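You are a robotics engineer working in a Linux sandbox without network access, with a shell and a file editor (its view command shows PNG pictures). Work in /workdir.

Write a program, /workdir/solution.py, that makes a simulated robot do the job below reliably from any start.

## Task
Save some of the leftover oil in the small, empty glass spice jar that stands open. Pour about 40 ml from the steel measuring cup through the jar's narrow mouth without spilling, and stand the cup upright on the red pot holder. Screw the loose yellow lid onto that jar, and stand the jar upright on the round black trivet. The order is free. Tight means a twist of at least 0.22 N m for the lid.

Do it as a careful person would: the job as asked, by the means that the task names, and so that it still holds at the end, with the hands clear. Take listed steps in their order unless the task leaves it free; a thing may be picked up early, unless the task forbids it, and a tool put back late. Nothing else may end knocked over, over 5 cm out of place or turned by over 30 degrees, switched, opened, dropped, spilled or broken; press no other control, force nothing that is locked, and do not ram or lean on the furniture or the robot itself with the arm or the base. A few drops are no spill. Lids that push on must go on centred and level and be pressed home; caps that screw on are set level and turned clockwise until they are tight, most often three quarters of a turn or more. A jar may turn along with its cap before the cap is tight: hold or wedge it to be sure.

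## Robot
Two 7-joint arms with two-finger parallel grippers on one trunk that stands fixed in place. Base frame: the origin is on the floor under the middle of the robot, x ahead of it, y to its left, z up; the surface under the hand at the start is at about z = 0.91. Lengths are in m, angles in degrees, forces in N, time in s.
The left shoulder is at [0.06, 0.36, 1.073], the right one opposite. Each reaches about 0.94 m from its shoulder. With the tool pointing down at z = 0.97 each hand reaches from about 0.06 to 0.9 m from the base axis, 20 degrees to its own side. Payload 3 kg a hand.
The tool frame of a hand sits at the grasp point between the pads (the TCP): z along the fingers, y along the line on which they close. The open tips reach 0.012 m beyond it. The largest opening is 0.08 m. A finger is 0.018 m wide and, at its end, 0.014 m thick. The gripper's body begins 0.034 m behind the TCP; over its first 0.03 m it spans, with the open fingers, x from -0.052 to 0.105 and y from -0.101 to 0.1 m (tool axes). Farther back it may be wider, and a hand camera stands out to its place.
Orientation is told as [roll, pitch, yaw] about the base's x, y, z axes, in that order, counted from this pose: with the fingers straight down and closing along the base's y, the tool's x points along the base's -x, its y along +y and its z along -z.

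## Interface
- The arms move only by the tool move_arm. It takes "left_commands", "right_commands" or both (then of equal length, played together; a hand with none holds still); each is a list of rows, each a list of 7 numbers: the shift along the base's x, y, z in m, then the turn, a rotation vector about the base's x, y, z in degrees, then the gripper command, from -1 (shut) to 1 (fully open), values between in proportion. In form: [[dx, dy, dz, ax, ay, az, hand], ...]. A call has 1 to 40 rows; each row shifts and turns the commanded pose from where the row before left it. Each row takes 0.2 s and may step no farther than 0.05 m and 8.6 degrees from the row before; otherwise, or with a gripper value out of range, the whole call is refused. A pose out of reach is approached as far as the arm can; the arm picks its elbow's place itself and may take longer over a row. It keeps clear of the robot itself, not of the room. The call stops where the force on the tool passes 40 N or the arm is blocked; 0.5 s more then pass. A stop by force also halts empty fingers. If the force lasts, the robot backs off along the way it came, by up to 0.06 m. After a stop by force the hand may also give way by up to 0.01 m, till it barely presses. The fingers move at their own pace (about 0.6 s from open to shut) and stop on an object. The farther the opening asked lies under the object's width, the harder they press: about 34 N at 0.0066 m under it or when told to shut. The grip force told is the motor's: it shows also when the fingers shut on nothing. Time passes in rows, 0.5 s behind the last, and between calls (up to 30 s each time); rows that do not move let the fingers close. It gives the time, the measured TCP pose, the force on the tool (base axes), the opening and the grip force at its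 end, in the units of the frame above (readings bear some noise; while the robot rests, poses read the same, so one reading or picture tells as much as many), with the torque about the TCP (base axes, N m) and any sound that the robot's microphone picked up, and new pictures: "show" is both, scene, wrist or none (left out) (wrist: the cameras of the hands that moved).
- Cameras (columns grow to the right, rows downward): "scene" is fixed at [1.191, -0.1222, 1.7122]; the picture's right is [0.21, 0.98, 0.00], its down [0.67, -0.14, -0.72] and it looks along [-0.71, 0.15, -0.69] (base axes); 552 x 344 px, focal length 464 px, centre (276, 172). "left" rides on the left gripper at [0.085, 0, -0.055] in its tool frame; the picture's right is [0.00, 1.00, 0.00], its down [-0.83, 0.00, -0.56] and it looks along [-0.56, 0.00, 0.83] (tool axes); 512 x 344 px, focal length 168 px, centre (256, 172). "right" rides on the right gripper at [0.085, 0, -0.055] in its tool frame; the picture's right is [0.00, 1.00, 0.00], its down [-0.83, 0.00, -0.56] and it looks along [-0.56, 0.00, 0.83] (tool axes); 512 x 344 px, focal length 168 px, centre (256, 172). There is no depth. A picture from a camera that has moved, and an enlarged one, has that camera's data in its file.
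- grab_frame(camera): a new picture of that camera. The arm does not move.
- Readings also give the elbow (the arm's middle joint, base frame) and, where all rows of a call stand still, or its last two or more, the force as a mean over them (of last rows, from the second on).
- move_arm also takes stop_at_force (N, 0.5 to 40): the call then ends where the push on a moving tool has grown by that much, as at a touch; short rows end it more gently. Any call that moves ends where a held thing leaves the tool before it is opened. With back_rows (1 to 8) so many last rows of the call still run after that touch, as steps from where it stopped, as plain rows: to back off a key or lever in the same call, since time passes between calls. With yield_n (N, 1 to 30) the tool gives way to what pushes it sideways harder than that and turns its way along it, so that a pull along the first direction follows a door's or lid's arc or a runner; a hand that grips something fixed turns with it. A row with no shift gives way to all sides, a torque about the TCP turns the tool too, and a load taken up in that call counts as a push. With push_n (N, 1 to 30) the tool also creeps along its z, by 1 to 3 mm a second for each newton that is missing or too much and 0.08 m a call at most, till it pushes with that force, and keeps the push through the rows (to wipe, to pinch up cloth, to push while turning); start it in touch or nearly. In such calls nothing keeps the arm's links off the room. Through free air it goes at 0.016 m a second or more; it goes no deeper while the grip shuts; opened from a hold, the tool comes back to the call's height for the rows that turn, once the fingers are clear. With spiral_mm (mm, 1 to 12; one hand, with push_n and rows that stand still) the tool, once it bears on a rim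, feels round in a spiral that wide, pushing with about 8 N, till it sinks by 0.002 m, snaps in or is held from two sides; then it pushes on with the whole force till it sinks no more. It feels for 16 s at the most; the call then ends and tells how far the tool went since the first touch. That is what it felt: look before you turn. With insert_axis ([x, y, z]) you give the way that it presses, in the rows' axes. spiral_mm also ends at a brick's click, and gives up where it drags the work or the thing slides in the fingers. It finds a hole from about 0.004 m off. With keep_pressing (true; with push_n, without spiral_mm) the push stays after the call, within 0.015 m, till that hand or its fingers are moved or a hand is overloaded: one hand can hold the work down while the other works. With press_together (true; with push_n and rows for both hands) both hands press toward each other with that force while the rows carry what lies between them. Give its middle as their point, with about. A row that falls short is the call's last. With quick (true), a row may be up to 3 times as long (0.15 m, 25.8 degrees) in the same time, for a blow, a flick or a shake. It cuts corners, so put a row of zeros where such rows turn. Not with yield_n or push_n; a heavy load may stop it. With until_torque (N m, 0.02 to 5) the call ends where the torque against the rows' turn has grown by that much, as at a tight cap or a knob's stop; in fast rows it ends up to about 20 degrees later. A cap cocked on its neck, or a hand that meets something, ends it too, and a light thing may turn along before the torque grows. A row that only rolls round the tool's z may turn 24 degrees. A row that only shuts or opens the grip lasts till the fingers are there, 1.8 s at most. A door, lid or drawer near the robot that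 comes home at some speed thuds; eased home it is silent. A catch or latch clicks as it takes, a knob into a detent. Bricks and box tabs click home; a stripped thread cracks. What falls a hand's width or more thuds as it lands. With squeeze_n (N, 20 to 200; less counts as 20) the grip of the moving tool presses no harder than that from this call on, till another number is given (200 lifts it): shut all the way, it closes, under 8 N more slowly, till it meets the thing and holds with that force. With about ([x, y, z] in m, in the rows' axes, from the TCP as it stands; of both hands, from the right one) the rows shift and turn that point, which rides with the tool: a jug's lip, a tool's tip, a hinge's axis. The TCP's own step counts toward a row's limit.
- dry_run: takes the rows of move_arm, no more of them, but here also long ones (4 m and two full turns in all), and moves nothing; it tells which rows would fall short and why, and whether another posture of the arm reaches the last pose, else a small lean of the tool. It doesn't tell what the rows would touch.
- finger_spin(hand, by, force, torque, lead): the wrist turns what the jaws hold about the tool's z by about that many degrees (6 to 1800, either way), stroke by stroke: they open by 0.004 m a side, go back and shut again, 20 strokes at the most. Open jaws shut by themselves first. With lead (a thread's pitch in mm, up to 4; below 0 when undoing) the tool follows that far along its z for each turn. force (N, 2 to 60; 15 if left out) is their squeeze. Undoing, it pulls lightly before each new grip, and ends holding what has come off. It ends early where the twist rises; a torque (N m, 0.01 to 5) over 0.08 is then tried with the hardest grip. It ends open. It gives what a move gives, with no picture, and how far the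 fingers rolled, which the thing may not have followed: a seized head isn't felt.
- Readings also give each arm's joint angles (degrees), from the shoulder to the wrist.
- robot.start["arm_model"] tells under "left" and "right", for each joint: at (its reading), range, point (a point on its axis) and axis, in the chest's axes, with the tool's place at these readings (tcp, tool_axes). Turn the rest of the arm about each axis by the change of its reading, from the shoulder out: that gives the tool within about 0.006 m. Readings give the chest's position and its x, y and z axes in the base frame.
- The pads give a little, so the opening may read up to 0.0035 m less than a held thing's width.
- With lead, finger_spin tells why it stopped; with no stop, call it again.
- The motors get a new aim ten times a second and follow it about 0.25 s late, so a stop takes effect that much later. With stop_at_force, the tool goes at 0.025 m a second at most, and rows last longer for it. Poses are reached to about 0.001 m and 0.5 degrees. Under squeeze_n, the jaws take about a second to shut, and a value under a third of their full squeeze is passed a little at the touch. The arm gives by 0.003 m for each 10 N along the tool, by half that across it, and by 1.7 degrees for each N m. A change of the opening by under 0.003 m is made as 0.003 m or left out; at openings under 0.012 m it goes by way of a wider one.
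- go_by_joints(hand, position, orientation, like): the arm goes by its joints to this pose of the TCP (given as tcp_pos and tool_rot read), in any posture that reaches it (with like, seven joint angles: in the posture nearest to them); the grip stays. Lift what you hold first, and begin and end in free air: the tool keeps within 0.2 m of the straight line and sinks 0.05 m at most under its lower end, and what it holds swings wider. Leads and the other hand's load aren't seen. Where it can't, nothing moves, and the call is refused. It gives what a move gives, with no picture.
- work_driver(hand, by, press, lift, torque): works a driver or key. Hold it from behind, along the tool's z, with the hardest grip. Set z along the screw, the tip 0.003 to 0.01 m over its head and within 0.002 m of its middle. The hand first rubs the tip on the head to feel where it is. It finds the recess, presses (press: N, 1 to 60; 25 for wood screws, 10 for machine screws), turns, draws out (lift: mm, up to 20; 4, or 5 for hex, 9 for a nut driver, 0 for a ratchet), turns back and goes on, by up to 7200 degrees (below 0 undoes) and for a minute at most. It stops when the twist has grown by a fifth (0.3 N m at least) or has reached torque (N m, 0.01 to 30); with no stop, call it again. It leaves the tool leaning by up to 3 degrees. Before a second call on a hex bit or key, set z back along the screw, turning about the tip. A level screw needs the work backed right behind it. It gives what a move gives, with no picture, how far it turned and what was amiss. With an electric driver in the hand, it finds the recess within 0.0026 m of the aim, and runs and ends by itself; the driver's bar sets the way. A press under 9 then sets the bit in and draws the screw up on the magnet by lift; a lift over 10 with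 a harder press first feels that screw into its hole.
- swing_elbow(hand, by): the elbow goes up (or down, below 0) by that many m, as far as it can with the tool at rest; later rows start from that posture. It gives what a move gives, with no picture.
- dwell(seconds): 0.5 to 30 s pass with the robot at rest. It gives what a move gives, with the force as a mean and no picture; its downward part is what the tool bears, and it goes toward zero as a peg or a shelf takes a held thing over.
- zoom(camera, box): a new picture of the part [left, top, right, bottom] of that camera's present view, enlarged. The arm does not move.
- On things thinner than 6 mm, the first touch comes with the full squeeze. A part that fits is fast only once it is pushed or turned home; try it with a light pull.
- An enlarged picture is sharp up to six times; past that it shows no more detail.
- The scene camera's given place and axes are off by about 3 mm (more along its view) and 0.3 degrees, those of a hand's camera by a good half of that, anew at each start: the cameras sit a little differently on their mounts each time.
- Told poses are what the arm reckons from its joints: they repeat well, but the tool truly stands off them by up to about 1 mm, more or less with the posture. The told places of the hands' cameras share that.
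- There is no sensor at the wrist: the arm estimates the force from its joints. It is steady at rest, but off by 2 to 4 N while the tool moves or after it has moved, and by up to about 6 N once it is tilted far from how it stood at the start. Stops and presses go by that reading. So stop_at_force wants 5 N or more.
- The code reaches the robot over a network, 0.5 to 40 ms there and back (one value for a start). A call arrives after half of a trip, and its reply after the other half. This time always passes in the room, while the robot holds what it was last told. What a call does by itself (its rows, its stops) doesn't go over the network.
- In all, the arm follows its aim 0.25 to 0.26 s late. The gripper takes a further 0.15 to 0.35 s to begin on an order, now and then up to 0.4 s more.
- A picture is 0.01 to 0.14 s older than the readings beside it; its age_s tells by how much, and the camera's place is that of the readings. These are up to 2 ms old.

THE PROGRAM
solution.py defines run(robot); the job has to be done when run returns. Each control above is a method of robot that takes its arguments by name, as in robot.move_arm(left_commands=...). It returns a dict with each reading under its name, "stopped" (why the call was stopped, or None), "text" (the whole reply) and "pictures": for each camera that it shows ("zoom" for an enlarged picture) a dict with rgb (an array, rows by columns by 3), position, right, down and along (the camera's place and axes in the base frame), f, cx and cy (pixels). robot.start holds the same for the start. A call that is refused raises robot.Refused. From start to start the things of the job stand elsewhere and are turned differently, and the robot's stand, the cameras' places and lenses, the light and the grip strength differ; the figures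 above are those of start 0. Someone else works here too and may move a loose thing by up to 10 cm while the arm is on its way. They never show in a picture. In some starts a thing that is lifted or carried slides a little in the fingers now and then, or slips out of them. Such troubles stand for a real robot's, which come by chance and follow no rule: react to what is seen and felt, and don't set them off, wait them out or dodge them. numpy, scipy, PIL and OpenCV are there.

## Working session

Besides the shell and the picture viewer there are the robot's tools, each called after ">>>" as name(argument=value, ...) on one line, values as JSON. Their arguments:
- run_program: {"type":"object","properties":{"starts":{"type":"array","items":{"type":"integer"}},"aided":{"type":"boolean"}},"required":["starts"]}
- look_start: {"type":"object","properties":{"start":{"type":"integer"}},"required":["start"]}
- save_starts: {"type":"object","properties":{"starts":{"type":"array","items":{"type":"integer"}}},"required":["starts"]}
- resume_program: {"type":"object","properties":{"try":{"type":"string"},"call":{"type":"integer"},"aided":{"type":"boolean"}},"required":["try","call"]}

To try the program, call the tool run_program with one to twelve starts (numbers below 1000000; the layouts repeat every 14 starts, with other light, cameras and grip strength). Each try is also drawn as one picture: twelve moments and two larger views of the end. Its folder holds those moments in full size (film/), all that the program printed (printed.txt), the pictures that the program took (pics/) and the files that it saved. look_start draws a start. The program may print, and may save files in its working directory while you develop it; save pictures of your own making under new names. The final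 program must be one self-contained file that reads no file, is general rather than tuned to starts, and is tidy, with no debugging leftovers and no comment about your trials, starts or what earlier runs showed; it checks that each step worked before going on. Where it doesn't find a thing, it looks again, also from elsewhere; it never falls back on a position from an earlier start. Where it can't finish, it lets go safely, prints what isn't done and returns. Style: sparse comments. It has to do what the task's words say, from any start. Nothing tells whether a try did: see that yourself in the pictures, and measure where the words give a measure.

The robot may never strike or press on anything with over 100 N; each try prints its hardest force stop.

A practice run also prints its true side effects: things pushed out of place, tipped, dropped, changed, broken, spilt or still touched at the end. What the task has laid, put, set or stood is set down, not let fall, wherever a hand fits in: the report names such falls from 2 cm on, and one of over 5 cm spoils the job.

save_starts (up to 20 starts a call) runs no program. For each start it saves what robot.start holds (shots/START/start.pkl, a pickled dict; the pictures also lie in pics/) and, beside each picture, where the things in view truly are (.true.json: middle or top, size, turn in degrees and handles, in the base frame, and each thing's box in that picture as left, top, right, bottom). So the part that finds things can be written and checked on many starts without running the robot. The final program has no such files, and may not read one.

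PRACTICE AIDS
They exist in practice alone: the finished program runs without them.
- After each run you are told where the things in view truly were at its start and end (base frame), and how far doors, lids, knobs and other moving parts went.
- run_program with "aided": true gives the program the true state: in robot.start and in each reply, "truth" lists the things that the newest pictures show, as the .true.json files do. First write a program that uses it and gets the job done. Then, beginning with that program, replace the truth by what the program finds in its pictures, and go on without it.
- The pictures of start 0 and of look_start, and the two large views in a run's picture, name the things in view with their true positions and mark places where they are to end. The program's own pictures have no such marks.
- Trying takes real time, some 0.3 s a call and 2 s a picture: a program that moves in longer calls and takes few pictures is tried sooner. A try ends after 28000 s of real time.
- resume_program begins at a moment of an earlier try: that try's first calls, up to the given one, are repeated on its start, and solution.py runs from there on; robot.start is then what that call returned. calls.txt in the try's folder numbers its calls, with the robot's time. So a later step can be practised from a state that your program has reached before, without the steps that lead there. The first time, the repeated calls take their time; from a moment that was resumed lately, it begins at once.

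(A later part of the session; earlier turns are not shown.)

```bash
cd /workdir; ls; ls dev dev/parts; wc -l dev/parts/*; cat dev/mk.sh dev/dbg.sh dev/lg.sh; cat dev/p_perturb.py
```

```text
dev
pics
runs
shots
solution.py
start0
dev:
base0.py
col.py
collect.py
cupg.py
dbg.sh
debug.py
ed.py
fing0.py
fing1.py
fing2.py
firstfind.py
jumps.py
kin.py
kpour.py
kpour2.py
lg.sh
meas.py
mk.sh
mv.py
o.txt
ov.py
p_grip.py
p_perturb.py
p_pour.py
p_q.py
p_rel.py
p_seat.py
p_twist.py
parts
r.py
sheet.py
sheet0.png
sheet1.png
sheet2.png
sheet3.png
show.py
src.py
t.png
t2.png
tcup.py
tfit.py
thandle.py
theld.py
theld2.py
tile.py
tjar.py
tjar2.py
tjar3.py
tjar4.py
tlid.py
toil.py
tpad.py
truth.py
tspot.py
tsurvey.py

dev/parts:
10_base.py
20_view.py
30_survey.py
40_fits.py
45_oil.py
50_arm.py
60_bench.py
70_job.py
   75 dev/parts/10_base.py
   93 dev/parts/20_view.py
   99 dev/parts/30_survey.py
   96 dev/parts/40_fits.py
   77 dev/parts/45_oil.py
  221 dev/parts/50_arm.py
   88 dev/parts/60_bench.py
  422 dev/parts/70_job.py
 1171 total
#!/bin/bash
cd /workdir; cat dev/parts/[0-9]*.py > dev/src.py
#!/bin/bash
cd /workdir; bash dev/mk.sh; cat dev/src.py dev/debug.py $1 > solution.py; python -c "import ast;ast.parse(open('solution.py').read())"
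#!/bin/bash
# compact log
sed -E "s/np.float64//g; s/array//g; s/stopped in row ([0-9]+) \([a-z]+ hand\): (.{40})[^[]*/row \1 \2 /; s/([0-9]\.[0-9]{4})[0-9]+/\1/g; s/ +/ /g" /workdir/runs/$1/log.txt


# ================= belief perturbations
import os as _os
_rng = np.random.default_rng(int.from_bytes(_os.urandom(4), 'little'))
def _once(method, name, chance):
    f = getattr(Job, method); state = [_rng.random() < chance]
    def g(self, *a, **k):
        if state[0]:
            state[0] = False
            for _ in range(200):
                new = self.where[name] + _rng.uniform(0.02, 0.1) * heading(_rng.uniform(0, 360))
                size = dict(jar=0.025, cup=0.045, lid=0.02, pad=0.1, trivet=0.09)
                if all(apart(new, self.where[o]) > size[o] + size[name] for o in size if o != name) and 0.38 < new[0] < 0.8 \
                        and (name != 'jar' or method == 'take_jar' or self.suits_jar(new)): break
            log('PERTURB', method, name, self.where[name], '->', new); self.where[name] = new
            if name == 'cup': self.handle_votes = np.roll(self.handle_votes, int(_rng.uniform(-60, 60)))
        return f(self, *a, **k)
    setattr(Job, method, g)
for _m, _n, _c in (('fill_jar', 'jar', .3), ('fill_jar', 'cup', .3), ('take_jar', 'jar', .5), ('take_cup', 'cup', .4), ('pour', 'jar', .4), ('put_cup_down', 'pad', .4),
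               ('cap_jar', 'lid', .3), ('take_lid', 'lid', .4), ('set_lid_on', 'jar', .4), ('stand_jar', 'trivet', .4)):
    _once(_m, _n, _c)
_find = Job.find; _trivet = [_rng.random() < 0.4]
def _find_wrong(self, arm, name):
    foot = _find(self, arm, name)
    if name == 'trivet' and _trivet[0]:
        _trivet[0] = False; foot = self.where[name] = foot + _rng.uniform(0.02, 0.1) * heading(_rng.uniform(90, 270)); log('PERTURB found trivet', foot)
    return foot
Job.find = _find_wrong
```

```bash
cd /workdir; cat dev/parts/10_base* dev/parts/20_view* dev/parts/30_survey*
```

```text
"""Pour 40 ml of oil into the spice jar, cap the jar and put cup and jar in their places.

The right hand works the cup and later holds the jar; the left hand works jar and lid.
Lengths are in m, angles in degrees, volumes in ml.
"""
from contextlib import suppress

import cv2
import numpy as np
from scipy.optimize import brentq, minimize
from scipy.spatial.transform import Rotation

TABLE = 0.91
CLEAR_HEIGHT, SWING_HEIGHT = 0.17, 0.3
UP = np.array([0.0, 0.0, 1.0])

SHOULDER = {"left": np.array([0.06, 0.36]), "right": np.array([0.06, -0.36])}
FINGERS_DOWN = np.diag([-1.0, 1.0, -1.0])
CAMERA_PLACE = np.array([0.085, 0.0, -0.055])
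CAMERA_AXES = np.array([[0.0, 1.0, 0.0], [-0.8269, 0.0, -0.5623], [-0.5623, 0.0, 0.8269]])

CUP_RIM_R, CUP_RIM_Z = 0.0399, 0.051
CUP_MOUTH_R, CUP_FLOOR_R, CUP_DEPTH = 0.038, 0.036, 0.05
HANDLE_WIDTH, HANDLE_Z = 0.017, 0.05
JAR_R, JAR_SHOULDER_Z, JAR_TOP_Z = 0.0213, 0.07, 0.1
JAR_BORE_R, JAR_FLOOR_Z = 0.018, 0.0025
LID_R, LID_Z, NECK_R = 0.0193, 0.018, 0.0168
CAP_Z = 0.086
TRIVET_R, TRIVET_Z = 0.09, 0.018
PAD_R, PAD_Z = 0.125, 0.012

CUP_GRIP, CUP_GRIP_Z = 0.054, 0.049
NECK_GRIP_Z, NECK_WIDTH = 0.092, 0.0345
LID_GRIP_Z, LID_WIDTH = 0.0145, 0.0383
BODY_GRIP_Z, BODY_WIDTH = 0.028, 0.0413

PORTION, LEAST_PORTION = 39.5, 34.5
RUN_OFF = 0.0008  # how far under the lip the oil comes to rest
SIGHT_TILT = 30.0  # from here on the hand's camera sees the jar past the cup's lip
NEAR_POUR, FAR_POUR = 0.68, 0.82  # the jar's reach with the handle pointing away from the robot, and toward it
REST_YAW = 75.0
TWIST = 0.22  # N m
GENTLY = {"step": 0.012, "swing": 3.5}
VICE, VICE_YAW = np.array([0.56, 0.15, 1.13]), 95.0  # where both hands meet to tighten the lid


class Trouble(Exception):
    """A step that cannot be finished."""


def turn(axis, degrees):
    return Rotation.from_rotvec(np.radians(degrees) * np.asarray(axis, float)).as_matrix()


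def heading(degrees):
    a = np.radians(degrees)
    return np.stack([np.cos(a), np.sin(a), np.zeros_like(a)], -1)


def bearing(vector):
    return float(np.degrees(np.arctan2(vector[1], vector[0])))


def wrap(degrees):
    return (degrees + 180) % 360 - 180


def above(xy, height):
    return np.array([xy[0], xy[1], TABLE + height])


def apart(a, b):
    return float(np.hypot(a[0] - b[0], a[1] - b[1]))


# ---------------------------------------------------------------- pictures

class View:
    """A picture with its camera; colours are scaled so that the counter is (1, 1, 1)."""

    def __init__(self, picture, position=None, white=(160.0, 160.0, 160.0)):
        self.rgb = picture["rgb"].astype(np.float32) / np.float32(white)
        self.axes = np.array([picture["right"], picture["down"], picture["along"]], float)
        self.position = np.array(picture["position"] if position is None else position, float)
        self.f = picture["f"]
        self.centre = np.array([picture["cx"], picture["cy"]])

    def project(self, points):
        d = (np.asarray(points) - self.position) @ self.axes.T
        return self.centre + self.f * d[..., :2] / np.maximum(d[..., 2:], 1e-3)

    def sample(self, points, image=None):
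        """Values of the image at 3-D points; NaN outside the picture."""
        image = self.rgb if image is None else image
        uv = (self.project(points) - 0.5).astype(np.float32)
        rows = uv.reshape(-1, uv.shape[-2], 2)
        parts = [cv2.remap(image, rows[i:i + 30000], None, cv2.INTER_LINEAR, borderValue=(np.nan,) * 3)
                 for i in range(0, len(rows), 30000)]
        return np.concatenate(parts).reshape(uv.shape[:-1] + image.shape[2:])

    def hide_hand(self):
        """Blank what the hand's own open fingers and body may cover."""
        slope = self.centre + self.f * np.array([
            [-1.6, 1.1], [-1.6, 0.8], [-1.2, 0.74], [-0.62, 0.23], [-0.35, 0.23], [-0.35, 0.58], [-0.66, 0.8],
            [0.66, 0.8], [0.35, 0.58], [0.35, 0.23], [0.62, 0.23], [1.2, 0.74], [1.6, 0.8], [1.6, 1.1]])
        mask = cv2.fillPoly(np.zeros(self.rgb.shape[:2], np.uint8), [np.int32(slope)], 1)
        self.rgb[mask > 0] = np.nan
        return self

    def hide(self, points):
        """Blank what lies behind the hull of these points."""
        hull = cv2.convexHull(np.int32(np.clip(self.project(points).reshape(-1, 2), -1e4, 1e4)))
        self.rgb[cv2.fillPoly(np.zeros(self.rgb.shape[:2], np.uint8), [hull], 1) > 0] = np.nan
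        return self

    @property
    def light(self):
        return np.log(self.rgb.mean(2) + 0.05)

    @property
    def yellow(self):
        r, g, b = np.moveaxis(self.rgb, 2, 0)
        return (np.minimum(r, g) - b) / (g + 0.05)

    @property
    def oily(self):
        return np.log((self.rgb[..., 1] + 0.03) / (self.rgb[..., 2] + 0.03))

    @property
    def red(self):
        r, g, b = np.moveaxis(self.rgb, 2, 0)
        return (r - np.maximum(g, b)) / (r + 0.05)

    @property
    def edges(self):
        smooth = cv2.GaussianBlur(self.light, (3, 3), 0.6)
        return np.hypot(cv2.Sobel(smooth, cv2.CV_32F, 1, 0), cv2.Sobel(smooth, cv2.CV_32F, 0, 1)) / 8


def counter_colour(picture):
    view = View(picture, white=(1, 1, 1)).hide_hand()
    spots = np.stack(np.meshgrid(np.linspace(0.45, 0.8, 40), np.linspace(-0.2, 0.3, 40), [TABLE]), -1)
    return np.nanmedian(view.sample(spots.reshape(40, 40, 3)).reshape(-1, 3), axis=0)


def camera_offset(picture, opening):
    """Where a hand camera sits off its drawing, from the edges of the dark finger pads."""
    lines = []
    for s in (-1, 1):
        y = s * (opening / 2 + np.array([0.0091, 0.0075, 0.003, 0.008]))
        lines += [([0.009, y[0], -0.002], [0.009, y[0], 0.009], [0, s, 0]),
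                  ([0.006, y[1], -0.0062], [-0.005, y[1], -0.0062], [0, s, 0]),
                  ([0.009, y[2], 0.0094], [0.009, y[3], 0.0094], [0, 0, 1.8])]
    first, last, outward = np.array(lines).transpose(1, 0, 2)[:, :, None]
    points = first + (last - first) * np.linspace(0, 1, 10)[:, None]
    view = View(picture, CAMERA_PLACE)
    view.axes = CAMERA_AXES
    root = np.sqrt(view.rgb.mean(2))
    offset = np.zeros(3)
    for step, n, image, reach in ((7e-4, 9, view.light, 8e-4), (2e-4, 4, root, 5e-4), (5e-5, 4, root, 5e-4)):
        steps = np.arange(-n, n + 1) * step
        tries = offset + np.stack(np.meshgrid(steps, steps, steps), -1).reshape(-1, 3)
        seen = points - tries[:, None, None]
        rise = (view.sample(seen + reach * outward, image) - view.sample(seen - reach * outward, image)).mean(-1)
        offset = tries[np.argmax((np.sign(rise) * np.sqrt(abs(rise))).sum(1))]
    return offset


# ---------------------------------------------------------------- overview of the counter

CELL = 0.0025
GRID = np.stack(np.meshgrid(np.arange(0.22, 0.98, CELL), np.arange(-0.62, 0.62, CELL), indexing="ij"), -1)


def plan_view(view, image, height):
    return view.sample(np.dstack([GRID, np.full(GRID.shape[:2], TABLE + height)]), image)


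def shifted(plan, offset):
    move = np.float32([[1, 0, -offset[1] / CELL], [0, 1, -offset[0] / CELL]])
    return cv2.warpAffine(plan, move, plan.shape[::-1], borderValue=np.nan)


def known_mean(values, share=0.5):
    values = np.asarray(values)
    count = np.isfinite(values).sum(0)
    return np.where(count >= max(1, share * len(values)), np.nansum(values, 0) / np.maximum(count, 1), np.nan)


def band_mean(plan, inner, outer):
    n = int(outer / CELL)
    radius = np.hypot(*np.mgrid[-n:n + 1, -n:n + 1]) * CELL
    kernel = ((radius >= inner) & (radius <= outer)).astype(np.float32)
    kernel /= kernel.sum()
    known = cv2.filter2D(np.isfinite(plan).astype(np.float32), -1, kernel, borderType=cv2.BORDER_CONSTANT)
    total = cv2.filter2D(np.nan_to_num(plan), -1, kernel, borderType=cv2.BORDER_CONSTANT)
    return np.where(known > 0.6, total / np.maximum(known, 0.1), np.nan).astype(np.float32)


def lid_score(view, base=0.0):
    yellow = np.clip(plan_view(view, view.yellow, base + LID_Z - 0.004), 0, 0.35) / 0.35
    return band_mean(yellow, 0, 0.015) - 2 * band_mean(yellow, 0.03, 0.04)


def cap_score(view):
    return lid_score(view, CAP_Z)


def pad_score(view):
    red = np.clip(plan_view(view, view.red, PAD_Z) * 5 - 1, 0, 1)
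    return band_mean(red, 0, 0.1) - band_mean(red, 0.13, 0.15)


def trivet_score(view):
    light = cv2.GaussianBlur(plan_view(view, view.light, TRIVET_Z), (3, 3), 1)
    steps = [shifted(light, (TRIVET_R + 0.007) * u) - shifted(light, (TRIVET_R - 0.005) * u)
             for u in heading(np.arange(0, 360, 12.0))]
    colour = plan_view(view, np.maximum(view.red, view.yellow), TRIVET_Z)
    return known_mean(np.tanh(np.array(steps) / 0.3)) - 2 * band_mean(np.maximum(colour, 0), 0, 0.08)


def cup_score(view):
    light = plan_view(view, view.light, CUP_RIM_Z)
    dx, dy = cv2.Sobel(light, cv2.CV_32F, 0, 1) / 8, cv2.Sobel(light, cv2.CV_32F, 1, 0) / 8
    rim = []
    for u in heading(np.arange(0, 360, 10.0)):
        across = cv2.dilate(abs(dx * u[0] + dy * u[1]) - 1.5 * abs(dx * u[1] - dy * u[0]), np.ones((2, 2)))
        rim.append(shifted(np.where(np.isfinite(dx), np.tanh(across / 0.04), np.nan), CUP_RIM_R * u + CELL / 2))
    oil = band_mean(np.clip(plan_view(view, view.yellow, CUP_RIM_Z), 0, 0.2) / 0.2, 0, 0.035)
    return 0.8 * known_mean(rim, 0.6) + 0.4 * np.minimum(oil, 0.5)


def jar_score(view):
    """A slim column of glass edges, with plain counter to both sides and no colour in it."""
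    edges = view.edges
    plain = np.nanmedian(plan_view(view, edges, 0)[(abs(GRID - [0.62, 0]) < [0.2, 0.3]).all(-1)])
    busy = np.tanh(np.maximum(edges - 2 * plain, 0) / 0.025)
    away = GRID - view.position[:2]
    side = away[..., ::-1] * [1, -1] / np.maximum(np.linalg.norm(away, axis=-1, keepdims=True), 1e-6)
    levels = [band_mean(plan_view(view, busy, h), 0, 0.02) for h in (0.02, 0.055, 0.075, 0.095)]
    beside = [view.sample(np.dstack([GRID + s * side, np.full(GRID.shape[:2], TABLE + h)]), busy)
              for s in (-0.04, -0.033, 0.033, 0.04) for h in (0.02, 0.04, 0.06, 0.08, 0.1)]
    colour = band_mean(plan_view(view, np.maximum(view.yellow, view.red), 0.095), 0, 0.018)
    column = np.average(levels, 0, [1, 1, 2, 2]) + 0.5 * np.minimum(np.min(levels, 0), 0.4)
    return column - 1.5 * known_mean(beside) - 3 * np.maximum(colour - 0.05, 0)


SCORES = {"lid": lid_score, "cap": cap_score, "pad": pad_score, "trivet": trivet_score, "cup": cup_score, "jar": jar_score}


def candidates(name, views, near=None):
    """The likeliest places of a thing within its hand's reach, as (score, xy), on which the views agree."""
    scores = np.array([SCORES[name](view) for view in views])
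    seen = np.isfinite(scores).sum(0)
    weakest = np.where(np.isfinite(scores), scores, np.inf).min(0)
    total = np.nan_to_num((known_mean(scores, 0) + weakest) / 2 * np.where(seen > 1, 1, 0.7), nan=-1)
    shoulder = SHOULDER["right" if name in ("cup", "pad") else "left"]
    across = -np.sign(shoulder[1]) * GRID[..., 1]
    total[(GRID[..., 0] < 0.28) | (across > 0.25) | (across < -0.5) | (np.linalg.norm(GRID - shoulder, axis=-1) > 0.92)] = -1
    if near is not None:
        total[np.linalg.norm(GRID - near[:2], axis=-1) > 0.13] = -1
    found = []
    for _ in range(3):
        best = np.unravel_index(np.argmax(total), total.shape)
        found.append((float(total[best]), GRID[best].copy()))
        total[np.linalg.norm(GRID - GRID[best], axis=-1) < 0.05] = -1
    return found
```

```bash
cd /workdir; cat dev/parts/40_fits* dev/parts/45_oil* dev/parts/50_arm*
```

```text
# ---------------------------------------------------------------- close looks

LEVEL = np.eye(3)[:2]
BEARINGS = np.arange(0, 360, 0.5)
RING = heading(np.arange(0, 360, 4.0))
JAR_SHAPE = np.array([[JAR_R, 0.002], [JAR_R, JAR_SHOULDER_Z], [0.018, 0.075], [0.018, 0.081], [NECK_R, 0.083],
                      [NECK_R, 0.097], [0.016, JAR_TOP_Z]])
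LID_SHAPE = np.array([[LID_R, 0.0], [LID_R, 0.015], [0.0187, 0.017], [0.017, LID_Z]])
HANDLE_SHAPE = np.array([[0.045, 0.008], [0.075, 0.0084], [0.095, 0.0094], [0.112, 0.0103], [0.117, 0.0095]])


def search(score, centre, reach, step, axes=LEVEL):
    """The best score on a grid around a centre, and where it is."""
    ticks = np.arange(-round(reach / step), round(reach / step) + 1) * step
    tries = centre + np.stack(np.meshgrid(*[ticks] * len(axes)), -1).reshape(-1, len(axes)) @ axes
    scores = np.nan_to_num(np.concatenate([score(part) for part in np.array_split(tries, len(tries) // 2000 + 1)]))
    return float(scores.max()), tries[np.argmax(scores)]


def contrast(view, image, points, across):
    return view.sample(points + across, image) - view.sample(points - across, image)


def outline(view, shape, foot, lowest=0.0):
    """Points on the outline of an upright round thing, counted from its foot, and their normals."""
    z = np.union1d(shape[:, 1], np.arange(shape[0, 1], shape[-1, 1], 0.005))
    r = np.interp(z, shape[:, 1], shape[:, 0])
    scale = 1 / (view.position[2] - foot[2] - z)
    centres = (foot - view.position)[:2] * scale[:, None]
    flat = centres[:, None] + (r * scale)[:, None, None] * RING[:, :2]
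    covered = (np.linalg.norm(flat[:, :, None] - centres, axis=-1) < r * scale * 0.9995).any(-1)
    level, spoke = np.nonzero(~covered & (z >= lowest)[:, None])
    return r[level, None] * RING[spoke] + z[level, None] * UP, RING[spoke]


def shoulder_band(view, foot):
    """Both edges of the dark band on the near side of the jar's shoulder, and their normals."""
    near = RING[RING @ (view.position - foot) > 0]
    return np.r_[JAR_R * near + JAR_SHOULDER_Z * UP, 0.0197 * near + 0.0724 * UP], np.r_[0.55 * near - 0.83 * UP, -near]


def fit_edges(view, image, edges_at, foot, reach, axes=LEVEL):
    """Where the image rises most evenly across a thing's edges: how well, from 0 to 1, and the foot."""
    def score(feet):
        steps = [contrast(view, image, feet[:, None] + offsets, width * normals) for offsets, normals in edges]
        return np.mean([known_mean(np.tanh(4 * each.T), 0.4) for each in steps], 0)

    for reach, step, width in ((reach, 1e-3, 1e-3), (2e-3, 4e-4, 7e-4), (6e-4, 1e-4, 5e-4)):
        edges = edges_at(foot)
        quality, foot = search(score, foot, reach, step, axes)
    return quality, foot


def fit_jar(view, foot, reach=0.015):
    return fit_edges(view, view.light, lambda at: [outline(view, JAR_SHAPE, at, 0.058), shoulder_band(view, at)], foot, reach)


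def fit_lid(view, foot, reach=0.015, axes=LEVEL):
    return fit_edges(view, -view.yellow, lambda at: [outline(view, LID_SHAPE, at)], foot, reach, axes)


def fit_cup(view, foot, reach=0.015):
    light, rim = view.light, CUP_RIM_R * RING + CUP_RIM_Z * UP

    def score(feet):
        points = feet[:, None] + rim
        edges = [abs(contrast(view, light, points - inset * RING, 7e-4 * RING)) for inset in (0, 0.0012)]
        return known_mean(np.tanh(sum(edges).T / 0.4))

    return search(score, search(score, foot, reach, 1e-3)[1], 1.5e-3, 2.5e-4)


def handle_scores(view, foot):
    """For each bearing from the cup, how well the handle's sides, root and print are seen there."""
    light = view.light

    def patch(lengths, widths):
        lengths, widths = np.broadcast_arrays(lengths, widths)
        points = np.multiply.outer(lengths, heading(BEARINGS)) + np.multiply.outer(widths, heading(BEARINGS + 90))
        return view.sample(foot + HANDLE_Z * UP + points, light)

    lengths = np.linspace(0.047, 0.116, 36).reshape(9, 4)
    half = np.interp(lengths, *HANDLE_SHAPE.T)
    sides = []
    for s in (-1, 1):
        steps = np.diff([patch(lengths, s * (half + out)).mean(1) for out in (-0.0016, 0, 0.0016)], axis=0)
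        sides.append(known_mean(np.tanh(abs(steps).sum(0) / 0.15), 0.3))
    rings = np.arange(0.0415, 0.048, 0.001)[:, None]
    bend, *beside = (np.ptp(patch(rings, off + np.linspace(-0.005, 0.005, 6)).mean(1), axis=0) for off in (0, -0.015, 0.015))
    letters, *blank = (abs(np.diff(patch(np.arange(a, b, 0.0015)[:, None], [-0.002, 0, 0.002]), axis=0)).mean((0, 1))
                       for a, b in ((0.067, 0.098), (0.052, 0.064), (0.102, 0.114)))
    cues = [*sides, np.minimum(*sides), np.tanh((bend - np.minimum(*beside)) / 0.3),
            np.tanh(np.maximum(letters - np.fmax(*blank), 0) / 0.04)]
    return np.nan_to_num(cues).mean(0)


def fit_held_cup(view, place, frame):
    """Quality, the rim's middle in the tool's frame, and by how much the cup droops."""
    light = view.light
    arc = heading(np.arange(-160, 161, 2.0))

    def score(tries, width):
        axes = Rotation.from_rotvec(np.outer(tries[:, 3] / CUP_GRIP, [0, 1, 0])).as_matrix() @ frame.T
        points = place + (tries[:, None, :3] + CUP_RIM_R * arc) @ axes
        return known_mean(np.tanh(abs(contrast(view, light, points, width * arc @ axes)).T / 0.3))

    best = np.array([CUP_GRIP, 0, CUP_GRIP_Z - CUP_RIM_Z, 0.011])
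    for reach, step, free in ((0.019, 5e-4, [0, 3]), (0.0012, 3e-4, [0, 1, 3])):
        best = search(lambda tries: score(tries, 5e-4), best, reach, step, np.eye(4)[free])[1]
    fit = minimize(lambda x: -np.nan_to_num(score(x[None], 3e-4)[0]), best, method="Nelder-Mead",
                   options={"initial_simplex": best + 5e-4 * np.eye(5, 4), "xatol": 2e-5})
    droop = float(np.degrees(fit.x[3] / CUP_GRIP))
    return -fit.fun, turn([0, -1, 0], droop) @ fit.x[:3], droop


# ---------------------------------------------------------------- oil
# The cup's frame has its origin in the middle of the rim and its z toward the floor.

def wall_radius(depth):
    return np.interp(depth, [0, CUP_DEPTH], [CUP_MOUTH_R, CUP_FLOOR_R])


def oil_below(up, level):
    depths = (np.arange(100) + 0.5) * CUP_DEPTH / 100
    radii = wall_radius(depths)
    cut = np.clip((level - up[2] * depths) / (np.hypot(up[0], up[1]) + 1e-9) / radii, -1, 1)
    return 1e6 * CUP_DEPTH * np.mean(radii ** 2 * (np.pi - np.arccos(cut) + cut * np.sqrt(1 - cut ** 2)))


def oil_kept(tilt):
    up = turn([1, 0, 0], tilt) @ -UP
    return oil_below(up, -CUP_MOUTH_R * up[1] - RUN_OFF)


def tilt_keeping(volume):
    return brentq(lambda tilt: oil_kept(tilt) - np.clip(volume, 0.5, 190), 1, 90)


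def fit_cup_oil(view, middle, axes):
    """Quality and volume of the oil in the tilted cup, from its shore line on wall and floor."""
    oily, up = view.oily, axes[2]
    slope = np.hypot(up[0], up[1])
    uphill = up * [1, 1, 0] / slope
    spokes = RING[RING @ uphill < -0.1]
    climbs = up - (spokes @ up)[:, None] * spokes
    chord = np.outer(np.arange(-14, 15) * 0.0025, np.cross(UP, uphill))
    across = np.r_[climbs / np.linalg.norm(climbs, axis=1, keepdims=True), np.tile(uphill, (len(chord), 1))]

    def score(level):
        depths = (level - CUP_MOUTH_R * spokes @ up) / (up[2] + (CUP_FLOOR_R - CUP_MOUTH_R) / CUP_DEPTH * spokes @ up)
        wall = wall_radius(depths)[:, None] * spokes + depths[:, None] * UP
        floor = chord + (level - up[2] * CUP_DEPTH) / slope * uphill
        inside = np.r_[(depths > 0.001) & (depths < CUP_DEPTH - 0.003), np.linalg.norm(floor, axis=1) < CUP_FLOOR_R - 0.003]
        steps = contrast(view, oily, middle + np.r_[wall, floor + CUP_DEPTH * UP] @ axes.T, 0.0012 * across @ axes.T)
        return -np.nansum(np.tanh(steps[inside] / 0.3)) / (inside.sum() + 15)

    levels = np.arange(up[2] * CUP_DEPTH - slope * CUP_FLOOR_R + 0.008, -0.005, 2e-4)
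    scores = np.convolve([score(level) for level in levels], [0.25, 0.5, 0.25], "same")
    return float(scores.max()), oil_below(up, levels[np.argmax(scores)])


def fit_jar_oil(view, foot):
    """Quality and volume of the oil in the jar, from how large its surface looks from above."""
    blue = np.log(view.rgb[..., 2] + 0.05)

    def score(middles):
        return known_mean(np.tanh(contrast(view, blue, middles[:, None] + JAR_BORE_R * RING, 3e-4 * RING).T / 0.5), 0.4)

    fits = [(*search(score, foot + level * UP, 0.002, 2.5e-4), level) for level in np.arange(JAR_FLOOR_Z, 0.054, 5e-4)]
    quality, _, level = max(fits, key=lambda fit: fit[0])
    return quality, 1e6 * np.pi * JAR_BORE_R ** 2 * (level - JAR_FLOOR_Z)


# ---------------------------------------------------------------- arms

def orientation(yaw, lean=(0, 0, 0)):
    """Fingers down, turned by yaw, then leant by a level rotation vector."""
    return turn(lean, 1) @ turn(UP, yaw) @ FINGERS_DOWN


def lean_toward(direction, degrees):
    """The lean that swings the finger tips toward a level direction."""
    return degrees * heading(direction - 90.0)


def rows_between(poses, grip):
    """Rows through poses; the robot takes them to 0.1 mm and 0.01 degrees, so remainders are carried on."""
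    (place, frame), rows = poses[0], []
    for next_place, next_frame in poses[1:]:
        step = np.round(next_place - place, 4)
        swing = np.round(Rotation.from_matrix(next_frame @ frame.T).as_rotvec(degrees=True), 2)
        place, frame = place + step, turn(swing, 1) @ frame
        rows.append([*step.tolist(), *swing.tolist(), grip])
    return rows


def hand_gap(place, yaw, point):
    """How far a point lies outside the plan of the hand's body."""
    x, y = (orientation(yaw).T @ (above(point, 0) - above(place, 0)))[:2]
    return float(np.hypot(max(0, -0.052 - x, x - 0.105), max(0, abs(y) - 0.101)))


class Arm:
    def __init__(self, robot, side, readings):
        self.robot, self.side, self.readings = robot, side, readings
        self.sign = 1 if side == "left" else -1
        self.grip = 1.0
        self.mount = CAMERA_PLACE
        self.white = (160.0, 160.0, 160.0)

    def read(self, name):
        return np.array(self.readings[f"{self.side}_{name}"])

    @property
    def place(self):
        return self.read("tcp_pos")

    @property
    def frame(self):
        return Rotation.from_euler("xyz", self.read("tool_rot"), degrees=True).as_matrix() @ FINGERS_DOWN

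    @property
    def lean(self):
        along = self.frame[:, 2]
        return lean_toward(bearing(along), np.degrees(np.arccos(np.clip(-along[2], -1, 1))))

    @property
    def yaw(self):
        """Counted through whole turns, as the last joint stands."""
        twist = bearing(-(turn(self.lean, -1) @ self.frame)[:, 0])
        rough = self.outward(self.place) + self.sign * self.read("joint angles")[6]
        return rough + wrap(twist - rough)

    def outward(self, place):
        return bearing(place[:2] - SHOULDER[self.side])

    def middle_yaw(self, place):
        return self.outward(place) - 45 * self.sign

    def easy_yaw(self, place):
        return float(np.clip(self.yaw, self.middle_yaw(place) - 115, self.middle_yaw(place) + 115))

    def reach(self, place):
        return apart(place, SHOULDER[self.side])

    def drawn_in(self, place):
        return place - max(0, self.reach(place) - 0.69) * heading(self.outward(place))

    def call(self, control, **arguments):
        try:
            reply = getattr(self.robot, control)(**arguments)
        except self.robot.Refused as refusal:
            raise Trouble(f"{control} was refused: {refusal}") from refusal
        self.readings.update(reply)
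        return reply

    def play(self, rows, **options):
        for first in range(0, len(rows), 40):
            reply = self.call("move_arm", **{f"{self.side}_commands": rows[first:first + 40]}, **options)
            if reply["stopped"]:
                break
        return reply

    def route(self, goals, step, swing):
        """Poses from here through goals of (place, yaw, lean), no more than a step and a swing apart."""
        now = (self.place, self.yaw, self.lean)
        poses = [(self.place, self.frame)]
        for goal in goals:
            change = [np.asarray(b, float) - a for a, b in zip(now, goal)]
            turning = np.hypot(change[1], np.linalg.norm(change[2]))
            count = int(max(1, np.ceil(np.linalg.norm(change[0]) / step), np.ceil(turning / swing)))
            for share in np.arange(1, count + 1) / count:
                place, yaw, lean = (a + share * d for a, d in zip(now, change))
                poses.append((place, orientation(yaw, lean)))
            now = [np.asarray(b, float) for b in goal]
        return poses

    def follow(self, poses):
        """Ease into the first of the poses, then go through them."""
        place, frame = poses[0]
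        swing = Rotation.from_matrix(frame @ self.frame.T).as_rotvec(degrees=True)
        lead_in = [(self.place + share * (place - self.place), turn(swing, share) @ self.frame) for share in np.arange(4) / 4]
        return self.play(rows_between(lead_in + poses, self.grip))

    def go(self, place=None, yaw=None, lean=(0, 0, 0), step=0.035, swing=7.0, **options):
        goal = (self.place if place is None else place, self.yaw if yaw is None else yaw, lean)
        return self.play(rows_between(self.route([goal], step, swing), self.grip), **options)

    def move(self, place=None, yaw=None, lean=(0, 0, 0), **options):
        """A move through free air that has to arrive."""
        place, yaw = self.place if place is None else place, self.yaw if yaw is None else yaw
        for _ in range(3):
            stopped = self.go(place, yaw, lean, **options)["stopped"]
            if stopped:
                raise Trouble(stopped.split(";")[0])
            if np.linalg.norm(self.place - place) < 0.002:
                return
        if np.linalg.norm(self.place - place) > 0.006 or abs(self.yaw - yaw) > 3:
            raise Trouble(f"the {self.side} hand did not get where it should")

    def rise(self, height, **options):
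        if self.place[2] < TABLE + height - 0.005:
            self.move(above(self.place, height), lean=self.lean, **options)

    def swing(self, place, yaw):
        """Go high up by the joints; on a straight way the shoulder may flip over and run into its stop."""
        outward = self.outward(place)
        posture = [-self.sign * outward, 0, 0, 100, 0, 85, self.sign * (yaw - outward)]
        first, last = (self.drawn_in(above(each, max(SWING_HEIGHT, each[2] - TABLE))) for each in (self.place, place))
        if first[2] > self.place[2] + 0.005:
            self.move(first, lean=self.lean)
        with suppress(Trouble):
            self.call("go_by_joints", hand=self.side, position=last.tolist(),
                      orientation=[0, 0, float(wrap(yaw))], like=[float(angle) for angle in posture])

    def travel(self, place, yaw, lean=(0, 0, 0), **options):
        """Up, across and down, over everything on the counter."""
        self.rise(CLEAR_HEIGHT, **options)
        if self.grip > 0 and (apart(self.place, place) > 0.2 or abs(self.read("joint angles")[2]) > 60):
            self.swing(place, yaw)
        if place[2] < TABLE + CLEAR_HEIGHT:
            self.move(above(place, CLEAR_HEIGHT), yaw, lean, **options)
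        self.move(place, yaw, lean, **options)

    def park(self):
        place = np.array([0.33, 0.52 * self.sign, 1.3])
        if np.linalg.norm(self.place - place) > 0.02:
            self.travel(place, self.easy_yaw(place))

    def hover(self, point, height, nadir=False):
        """Stand over a point with the fingers or, for nadir, with the camera."""
        yaw = self.outward(point) - 160 * self.sign if nadir and self.reach(point) > 0.6 else self.easy_yaw(point)
        self.travel(self.drawn_in(point + height * UP + nadir * CAMERA_PLACE[0] * heading(yaw)), yaw)

    def lower(self, z, force=7):
        """Down to z or to a touch; True if nothing was touched."""
        return not self.shift((z - self.place[2]) * UP, step=0.005, stop_at_force=force)["stopped"]

    def roll(self, degrees, step, **options):
        count = int(np.ceil(abs(degrees) / step))
        return self.play([[0, 0, 0, 0, 0, float(degrees / count), self.grip]] * count, **options)

    def shift(self, by, step=0.01, **options):
        count = int(max(1, np.ceil(np.linalg.norm(by) / step)))
        poses = [(place, FINGERS_DOWN) for place in np.linspace(np.zeros(3), by, count + 1)]
        return self.play(rows_between(poses, self.grip), **options)

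    def open_to(self, opening):
        """A hold is eased first, since a thing may cling to an opening finger."""
        eased = [float(self.read("width")) + 0.006] if self.grip < 0 < opening else []
        for width in (*eased, opening):
            self.grip = float(np.clip(width / 0.04 - 1, -1, 1))
            self.shift(np.zeros(3))

    def release(self):
        self.open_to(0.08)
        if self.place[2] < TABLE + CLEAR_HEIGHT:
            self.shift(-0.05 * self.frame[:, 2])

    def holds(self, width):
        return self.grip < 0 and abs(float(self.read("width")) - width) < 0.003

    def view_of(self, picture):
        axes = np.array([picture["right"], picture["down"], picture["along"]])
        return View(picture, self.place + axes.T @ CAMERA_AXES @ self.mount, self.white)

    def picture(self, camera):
        return self.call("grab_frame", camera=camera)["pictures"][camera]

    def look(self, point=None, radius=None):
        """A picture; given a point, enlarged to show that radius around it."""
        self.call("dwell", seconds=0.5)
        if point is None:
            return self.view_of(self.picture(self.side))
        seen = CAMERA_AXES @ (self.frame.T @ (point - self.place) - self.mount)
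        corners = seen + radius * heading(np.arange(0, 360, 30.0)) @ self.frame @ CAMERA_AXES.T
        lens = self.robot.start["pictures"][self.side]
        size = np.array(lens["rgb"].shape[1::-1])
        uv = [lens["cx"], lens["cy"]] + lens["f"] * corners[:, :2] / np.maximum(corners[:, 2:], 0.01)
        half = np.clip(np.ptp(uv, axis=0) / 2, size / 12, size / 2)
        middle = np.clip((uv.min(0) + uv.max(0)) / 2, half, size - half)
        box = np.clip([*(middle - half), *(middle + half)], 0, [*size, *size])
        return self.view_of(self.call("zoom", camera=self.side, box=box.tolist())["pictures"]["zoom"])

    def calibrate(self):
        self.call("dwell", seconds=0.5)
        picture = self.picture(self.side)
        self.mount = CAMERA_PLACE + camera_offset(picture, float(self.read("width")))
        self.white = counter_colour(picture)
        return self.view_of(picture).hide_hand()
```

```bash
cd /workdir; cat dev/parts/60_bench*; sed -n 1,230p dev/parts/70_job.py
```

```text
# ---------------------------------------------------------------- finding things

OVERLOOKS = [(0.45, 0.2, 0), (0.52, -0.02, 0), (0.5, 0.3, 40), (0.6, 0.12, -60)]
CLOSE_LOOKS = {  # fit, least quality, the hand's height, the height and radius to be shown
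    "jar": (fit_jar, 0.45, 0.2, 0.08, 0.05), "cup": (fit_cup, 0.65, 0.24, CUP_RIM_Z, 0.14),
    "lid": (fit_lid, 0.45, 0.2, LID_Z, 0.05), "cap": (fit_lid, 0.45, 0.17, LID_Z, 0.05)}


class Bench:
    """Both arms, and the foot of each thing where it was seen last. The cap is the lid on the jar."""

    def __init__(self, robot):
        readings = dict(robot.start)
        self.left, self.right = Arm(robot, "left", readings), Arm(robot, "right", readings)
        self.where = {}
        self.handle_votes = np.zeros(len(BEARINGS))

    @property
    def handle(self):
        return float(BEARINGS[np.argmax(self.handle_votes)])

    def note_cup(self, view, foot):
        """Glare can hide the handle in one view, so views count together while the cup stays put."""
        kept = 0.7 if apart(foot, self.where["cup"]) < 0.004 else 0
        self.handle_votes = kept * self.handle_votes + handle_scores(view, foot)
        self.where["cup"] = foot

    def foot(self, name, xy):
        height = CAP_Z if name == "cap" else 0
        for support, top in (("pad", PAD_Z), ("trivet", TRIVET_Z)):
            if name in CLOSE_LOOKS and apart(xy, self.where[support]) < 0.085:
                height += top
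        return above(xy, height)

    def overlook(self, arm, x, y, yaw):
        arm.travel(np.array([x, y * arm.sign, 1.3]), yaw * arm.sign)

    def survey(self):
        for arm in (self.left, self.right):
            self.overlook(arm, *OVERLOOKS[0])
        views = [self.left.calibrate(), self.right.calibrate()]
        for name in ("pad", "trivet", "cup", "jar", "lid"):
            self.where[name] = above(candidates(name, views)[0][1], 0)

    def guesses(self, arm, name):
        def likely(views, near, most):
            return [self.foot(name, xy) for score, xy in candidates(name, views, near)[:most] if score > 0]

        last = self.where[name]
        yield last
        yield from likely([arm.look().hide_hand()], last, 1)
        for pair in (OVERLOOKS[:2], OVERLOOKS[2:]):
            views = []
            for spot in pair:
                self.overlook(arm, *spot)
                views.append(arm.look().hide_hand())
            yield from likely(views, last if name == "cap" else None, 3)  # other jars have such a cap too

    def inspect(self, arm, name, guess):
        """A close look at where a thing should be; its foot, or None."""
        if name not in CLOSE_LOOKS:
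            arm.hover(guess, 0.26)
            score, xy = candidates(name, [arm.look().hide_hand()], near=guess)[0]
            return above(xy, 0) if score > 0.3 else None
        fit, least, hand_height, height, radius = CLOSE_LOOKS[name]
        for _ in range(2):
            arm.hover(guess, hand_height, nadir=name != "cup")
            view = arm.look(guess + height * UP, radius)
            quality, foot = fit(view, guess, 0.04)
            if quality > least and apart(foot, guess) < 0.015:
                break
            guess = self.foot(name, foot)
        if quality < least:
            return None
        if name == "cup":
            self.note_cup(view, foot)
        return foot

    def find(self, arm, name):
        (self.right if arm is self.left else self.left).park()
        for guess in self.guesses(arm, name):
            foot = self.inspect(arm, name, guess)
            if foot is not None:
                self.where[name] = foot
                return foot
        raise Trouble(f"the {name} was not found")


# ---------------------------------------------------------------- the job

def require(condition, trouble):
    if not condition:
        raise Trouble(trouble)


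class Job(Bench):
    def __init__(self, robot):
        super().__init__(robot)
        self.in_jar = 0.0
        self.capped = False
        self.rim, self.droop = None, 0.0
        self.tilt, self.pour_yaw, self.aimed = 0.0, 0.0, False

    # ---- room for the work

    def cup_grip(self):
        return self.where["cup"] + CUP_GRIP * heading(self.handle) + CUP_GRIP_Z * UP

    def low_things(self):
        """Discs of (middle, radius, height) for what is in the jar's way."""
        cup = [(self.where["cup"] + along * heading(self.handle), radius, CUP_RIM_Z + PAD_Z)
               for along, radius in ((0, CUP_RIM_R), (0.06, 0.015), (0.085, 0.015), (0.11, 0.018))]
        return cup + [(self.where["trivet"], TRIVET_R, TRIVET_Z), (self.where["pad"], PAD_R, PAD_Z),
                      (self.where["lid"], LID_R, LID_Z)]

    def suits_jar(self, spot, margin=0.0):
        """Whether all that is left to do can be done with the jar there."""
        reach = self.right.reach(spot) + margin
        pourable = reach < NEAR_POUR or (reach < FAR_POUR and spot[0] - margin > 0.62)
        clear_of_cup = hand_gap(self.cup_grip(), self.handle, spot) > JAR_R + 0.012 + margin
        return (self.left.reach(spot) + margin < 0.745 and apart(spot, self.where["lid"]) > 0.086 + margin
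                and (self.in_jar > LEAST_PORTION or (pourable and clear_of_cup)))

    def free_spot(self):
        """A good place for the jar, by a short and low way, and how high it has to be lifted for it."""
        middles, radii, heights = map(np.array, zip(*self.low_things()))
        choices = []
        for xy in np.mgrid[0.51:0.72:0.01, -0.15:0.26:0.01].reshape(2, -1).T:
            way = np.linspace(self.where["jar"], above(xy, 0), 40)
            gaps = np.linalg.norm((way[:, None] - middles)[..., :2], axis=-1) - radii - JAR_R
            if gaps[-1].min() > 0.03 and self.suits_jar(way[-1], 0.02):
                lift = 0.006 + heights[gaps.min(0) < 0.012].max(initial=0)
                choices.append((apart(way[0], xy) + 6 * lift, way[-1], lift))
        require(choices, "there is no room for the jar")
        return min(choices, key=lambda choice: choice[0])[1:]

    def take_jar(self):
        arm, foot = self.left, self.where["jar"]
        outward = arm.outward(foot)
        slant = np.clip((arm.reach(foot) - 0.72) * 220, 0, 40)
        yaw, lean = outward - 180 if slant else arm.easy_yaw(foot), lean_toward(outward, slant)
        back = -orientation(yaw, lean)[:, 2]
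        arm.travel(foot + NECK_GRIP_Z * UP + 0.09 * back, yaw, lean)
        for distance in (0.04, 0.0):
            quality, foot = fit_jar(arm.look(foot + 0.085 * UP, 0.05), foot)
            require(quality > 0.45, "the jar is not where it was")
            reply = arm.go(foot + NECK_GRIP_Z * UP + distance * back, yaw, lean, step=0.005, stop_at_force=7)
            require(not reply["stopped"], "the hand met something on its way to the jar")
        arm.open_to(0)
        require(arm.holds(NECK_WIDTH), "the jar was not gripped")

    def make_room(self):
        """Move the jar, if it stands badly for the work."""
        arm = self.left
        if self.suits_jar(self.where["jar"]):
            return
        self.find(arm, "jar")
        spot, lift = self.free_spot()
        self.take_jar()
        arm.shift((TABLE + NECK_GRIP_Z + lift - arm.place[2]) * UP, step=0.003)
        if arm.holds(NECK_WIDTH):
            arm.go(spot + (NECK_GRIP_Z + lift) * UP, lean=arm.lean, step=0.008, stop_at_force=10)
        self.where["jar"] = above(arm.place, 0)
        arm.lower(TABLE + NECK_GRIP_Z - 0.004, force=5)
        arm.release()
        require(self.suits_jar(self.find(arm, "jar")), "the jar stands badly for the work")

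    # ---- cup and oil

    def take_cup(self):
        arm = self.right
        self.left.park()
        arm.open_to(0.05)
        middle = arm.middle_yaw(self.cup_grip())
        yaw = middle + wrap(self.handle - middle)
        arm.travel(above(self.cup_grip(), CLEAR_HEIGHT), yaw)
        for height in (0.036, 0.0):
            view = arm.look(self.cup_grip(), 0.12)
            quality, foot = fit_cup(view, self.where["cup"], 0.03)
            require(quality > 0.65, "the cup is not where it was")
            self.note_cup(view, foot)
            require(abs(wrap(self.handle - yaw)) < 20 and self.suits_jar(self.where["jar"]), "the cup has moved")
            yaw += wrap(self.handle - yaw)
            arm.move(above(self.cup_grip(), arm.place[2] - TABLE), yaw)
            require(arm.lower(self.cup_grip()[2] + height), "the hand met something on its way to the cup")
        quality, foot = fit_cup(arm.look(), self.where["cup"], 0.01)
        require(quality > 0.6 and apart(foot, self.where["cup"]) < 0.005, "the cup has moved")
        arm.open_to(0)
        require(arm.holds(HANDLE_WIDTH), "the cup's handle was not gripped")
        self.rim, self.droop = arm.frame.T @ (foot + CUP_RIM_Z * UP - arm.place), 0.0
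        arm.rise(0.2, **GENTLY)
        self.see_held_cup()

    def see_held_cup(self):
        arm = self.right
        view = arm.look()
        require(arm.holds(HANDLE_WIDTH), "the cup slipped out of the hand")
        quality, rim, droop = fit_held_cup(view, arm.place, arm.frame)
        require(quality > 0.55, "the cup does not sit well in the hand")
        self.rim, self.droop = rim, droop
        return view

    def pour_pose(self, tilt):
        """The tool's pose that tilts the cup sideways; once the jar is in sight, with the lip just over its mouth."""
        jar, behind = self.where["jar"], self.pour_yaw + 90
        frame = orientation(self.pour_yaw, lean_toward(behind, tilt)) @ turn([0, 1, 0], self.droop)
        gap = 0.005 + 0.014 / np.tan(np.radians(max(tilt, 8.5) if self.aimed else 8.5))
        drawn_in = 0.002 * max(0, SIGHT_TILT - tilt) * heading(self.right.outward(jar))
        lip = jar + (JAR_TOP_Z + gap) * UP + 0.0045 * heading(behind) + 0.001 * heading(self.pour_yaw) - drawn_in
        return lip - frame @ (self.rim - [0, CUP_MOUTH_R + 0.001, 0]), frame

    def tip(self, tilt, pace):
        tilts = np.linspace(self.tilt, tilt, int(np.ceil(abs(tilt - self.tilt) / pace)) + 1)
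        reply = self.right.follow([self.pour_pose(each) for each in tilts])
        self.tilt = tilt
        miss = np.linalg.norm(self.right.place - self.pour_pose(tilt)[0])
        require(not reply["stopped"] and miss < (0.004 if self.aimed else 0.015), "the cup could not be held over the jar")

    def watch_pour(self):
        """Correct the aim; the oil in the cup, or None if it cannot be made out."""
        arm = self.right
        view = self.see_held_cup()
        middle, axes = arm.place + arm.frame @ self.rim, arm.frame @ turn([0, -1, 0], self.droop)
        quality, volume = fit_cup_oil(view, middle, axes)
        if self.tilt > SIGHT_TILT:
            seen, foot = fit_jar(view.hide(middle + (CUP_RIM_R + 0.002) * RING @ axes.T), self.where["jar"])
            require(seen > 0.5, "the jar is not under the cup")
            self.where["jar"], self.aimed = foot, True
        return volume if quality > 0.22 else None

    def pour(self):
        """Measure the oil while it nears the lip, then tilt slowly to where the right rest stays in the cup."""
        arm, jar, before = self.right, self.where["jar"], self.in_jar
        self.tilt, self.aimed = 0.0, False
        self.pour_yaw = arm.outward(jar) + (-30 if arm.reach(jar) < NEAR_POUR else 180)
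        arm.travel(self.pour_pose(0)[0], arm.easy_yaw(jar), **GENTLY)
        arm.move(yaw=self.pour_yaw, **GENTLY)
        self.see_held_cup()
        try:
            volumes, brim = [], 46.0
            while self.tilt < brim - 0.5:
                self.tip(min(max(self.tilt + 7, 11), brim), 1.5)
                volume = self.watch_pour()
                if volume is not None:
                    volumes.append(volume)
                    brim = tilt_keeping(np.median(volumes[-3:])) - 3
            require(volumes, "no oil was seen in the cup")
            require(self.aimed, "the cup is too full to be aimed")
            full = np.median(volumes[-3:])
            last = tilt_keeping(full - (PORTION - before))
            for tilt in np.linspace(self.tilt, last, int(np.ceil((last - self.tilt) / 1.8)) + 1)[1:]:
                self.in_jar = before + max(0, full - oil_kept(tilt))
                self.tip(tilt, 0.05)
                self.watch_pour()
            arm.call("dwell", seconds=3)
        finally:
            self.level_cup()

    def level_cup(self):
        arm = self.right
        reached = min(self.tilt, float(np.linalg.norm(arm.lean)))
        arm.follow([self.pour_pose(tilt) for tilt in np.r_[np.arange(reached, 0, -1.0), 0]])

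    def gauge_jar(self):
        arm = self.left
        foot = self.find(arm, "jar")
        require(arm.lower(foot[2] + 0.1), "the hand met something beside the jar")
        quality, volume = fit_jar_oil(arm.look(foot + 0.05 * UP, 0.03), foot)
        if quality > 0.5 and volume < self.in_jar - 5:
            self.in_jar = volume

    def pad_has_moved(self):
        """The cup hides the pot holder from the hand that carries it, so the other hand looks."""
        self.overlook(self.left, *OVERLOOKS[-1])
        score, xy = candidates("pad", [self.left.look().hide_hand()], near=self.where["pad"])[0]
        moved = score > 0.4 and apart(xy, self.where["pad"]) > 0.03
        if moved:
            self.where["pad"] = above(xy, 0)
        return moved

    def put_cup_down(self):
        arm = self.right

        def pose(height):
            lean = lean_toward(REST_YAW + 180, self.droop)
            rim = self.where["pad"] + (PAD_Z + CUP_RIM_Z + height) * UP
            return rim - orientation(REST_YAW, lean) @ self.rim, REST_YAW, lean

        arm.travel(*pose(0.12), **GENTLY)
        if self.pad_has_moved():
            arm.travel(*pose(0.12), **GENTLY)
        self.where["cup"] = above(self.where["pad"], PAD_Z)
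        self.handle_votes[:] = 0
        for height, step in ((0.025, 0.005), (-0.001, 0.003)):
            with suppress(Trouble):
                self.see_held_cup()
            arm.go(*pose(height), step=step, swing=1.5, stop_at_force=6)
        arm.release()

    def fill_jar(self):
        if self.in_jar < LEAST_PORTION:
            self.find(self.left, "jar")
            self.find(self.right, "cup")
            self.make_room()
            self.take_cup()
            self.pour()
            self.put_cup_down()
        self.gauge_jar()
        require(self.in_jar > LEAST_PORTION, "there is too little oil in the jar")

    def cup_is_on_pad(self):
        pad = self.find(self.right, "pad")
        return apart(self.find(self.right, "cup"), pad) < 0.05

    def stand_cup(self):
        if not self.cup_is_on_pad():
```

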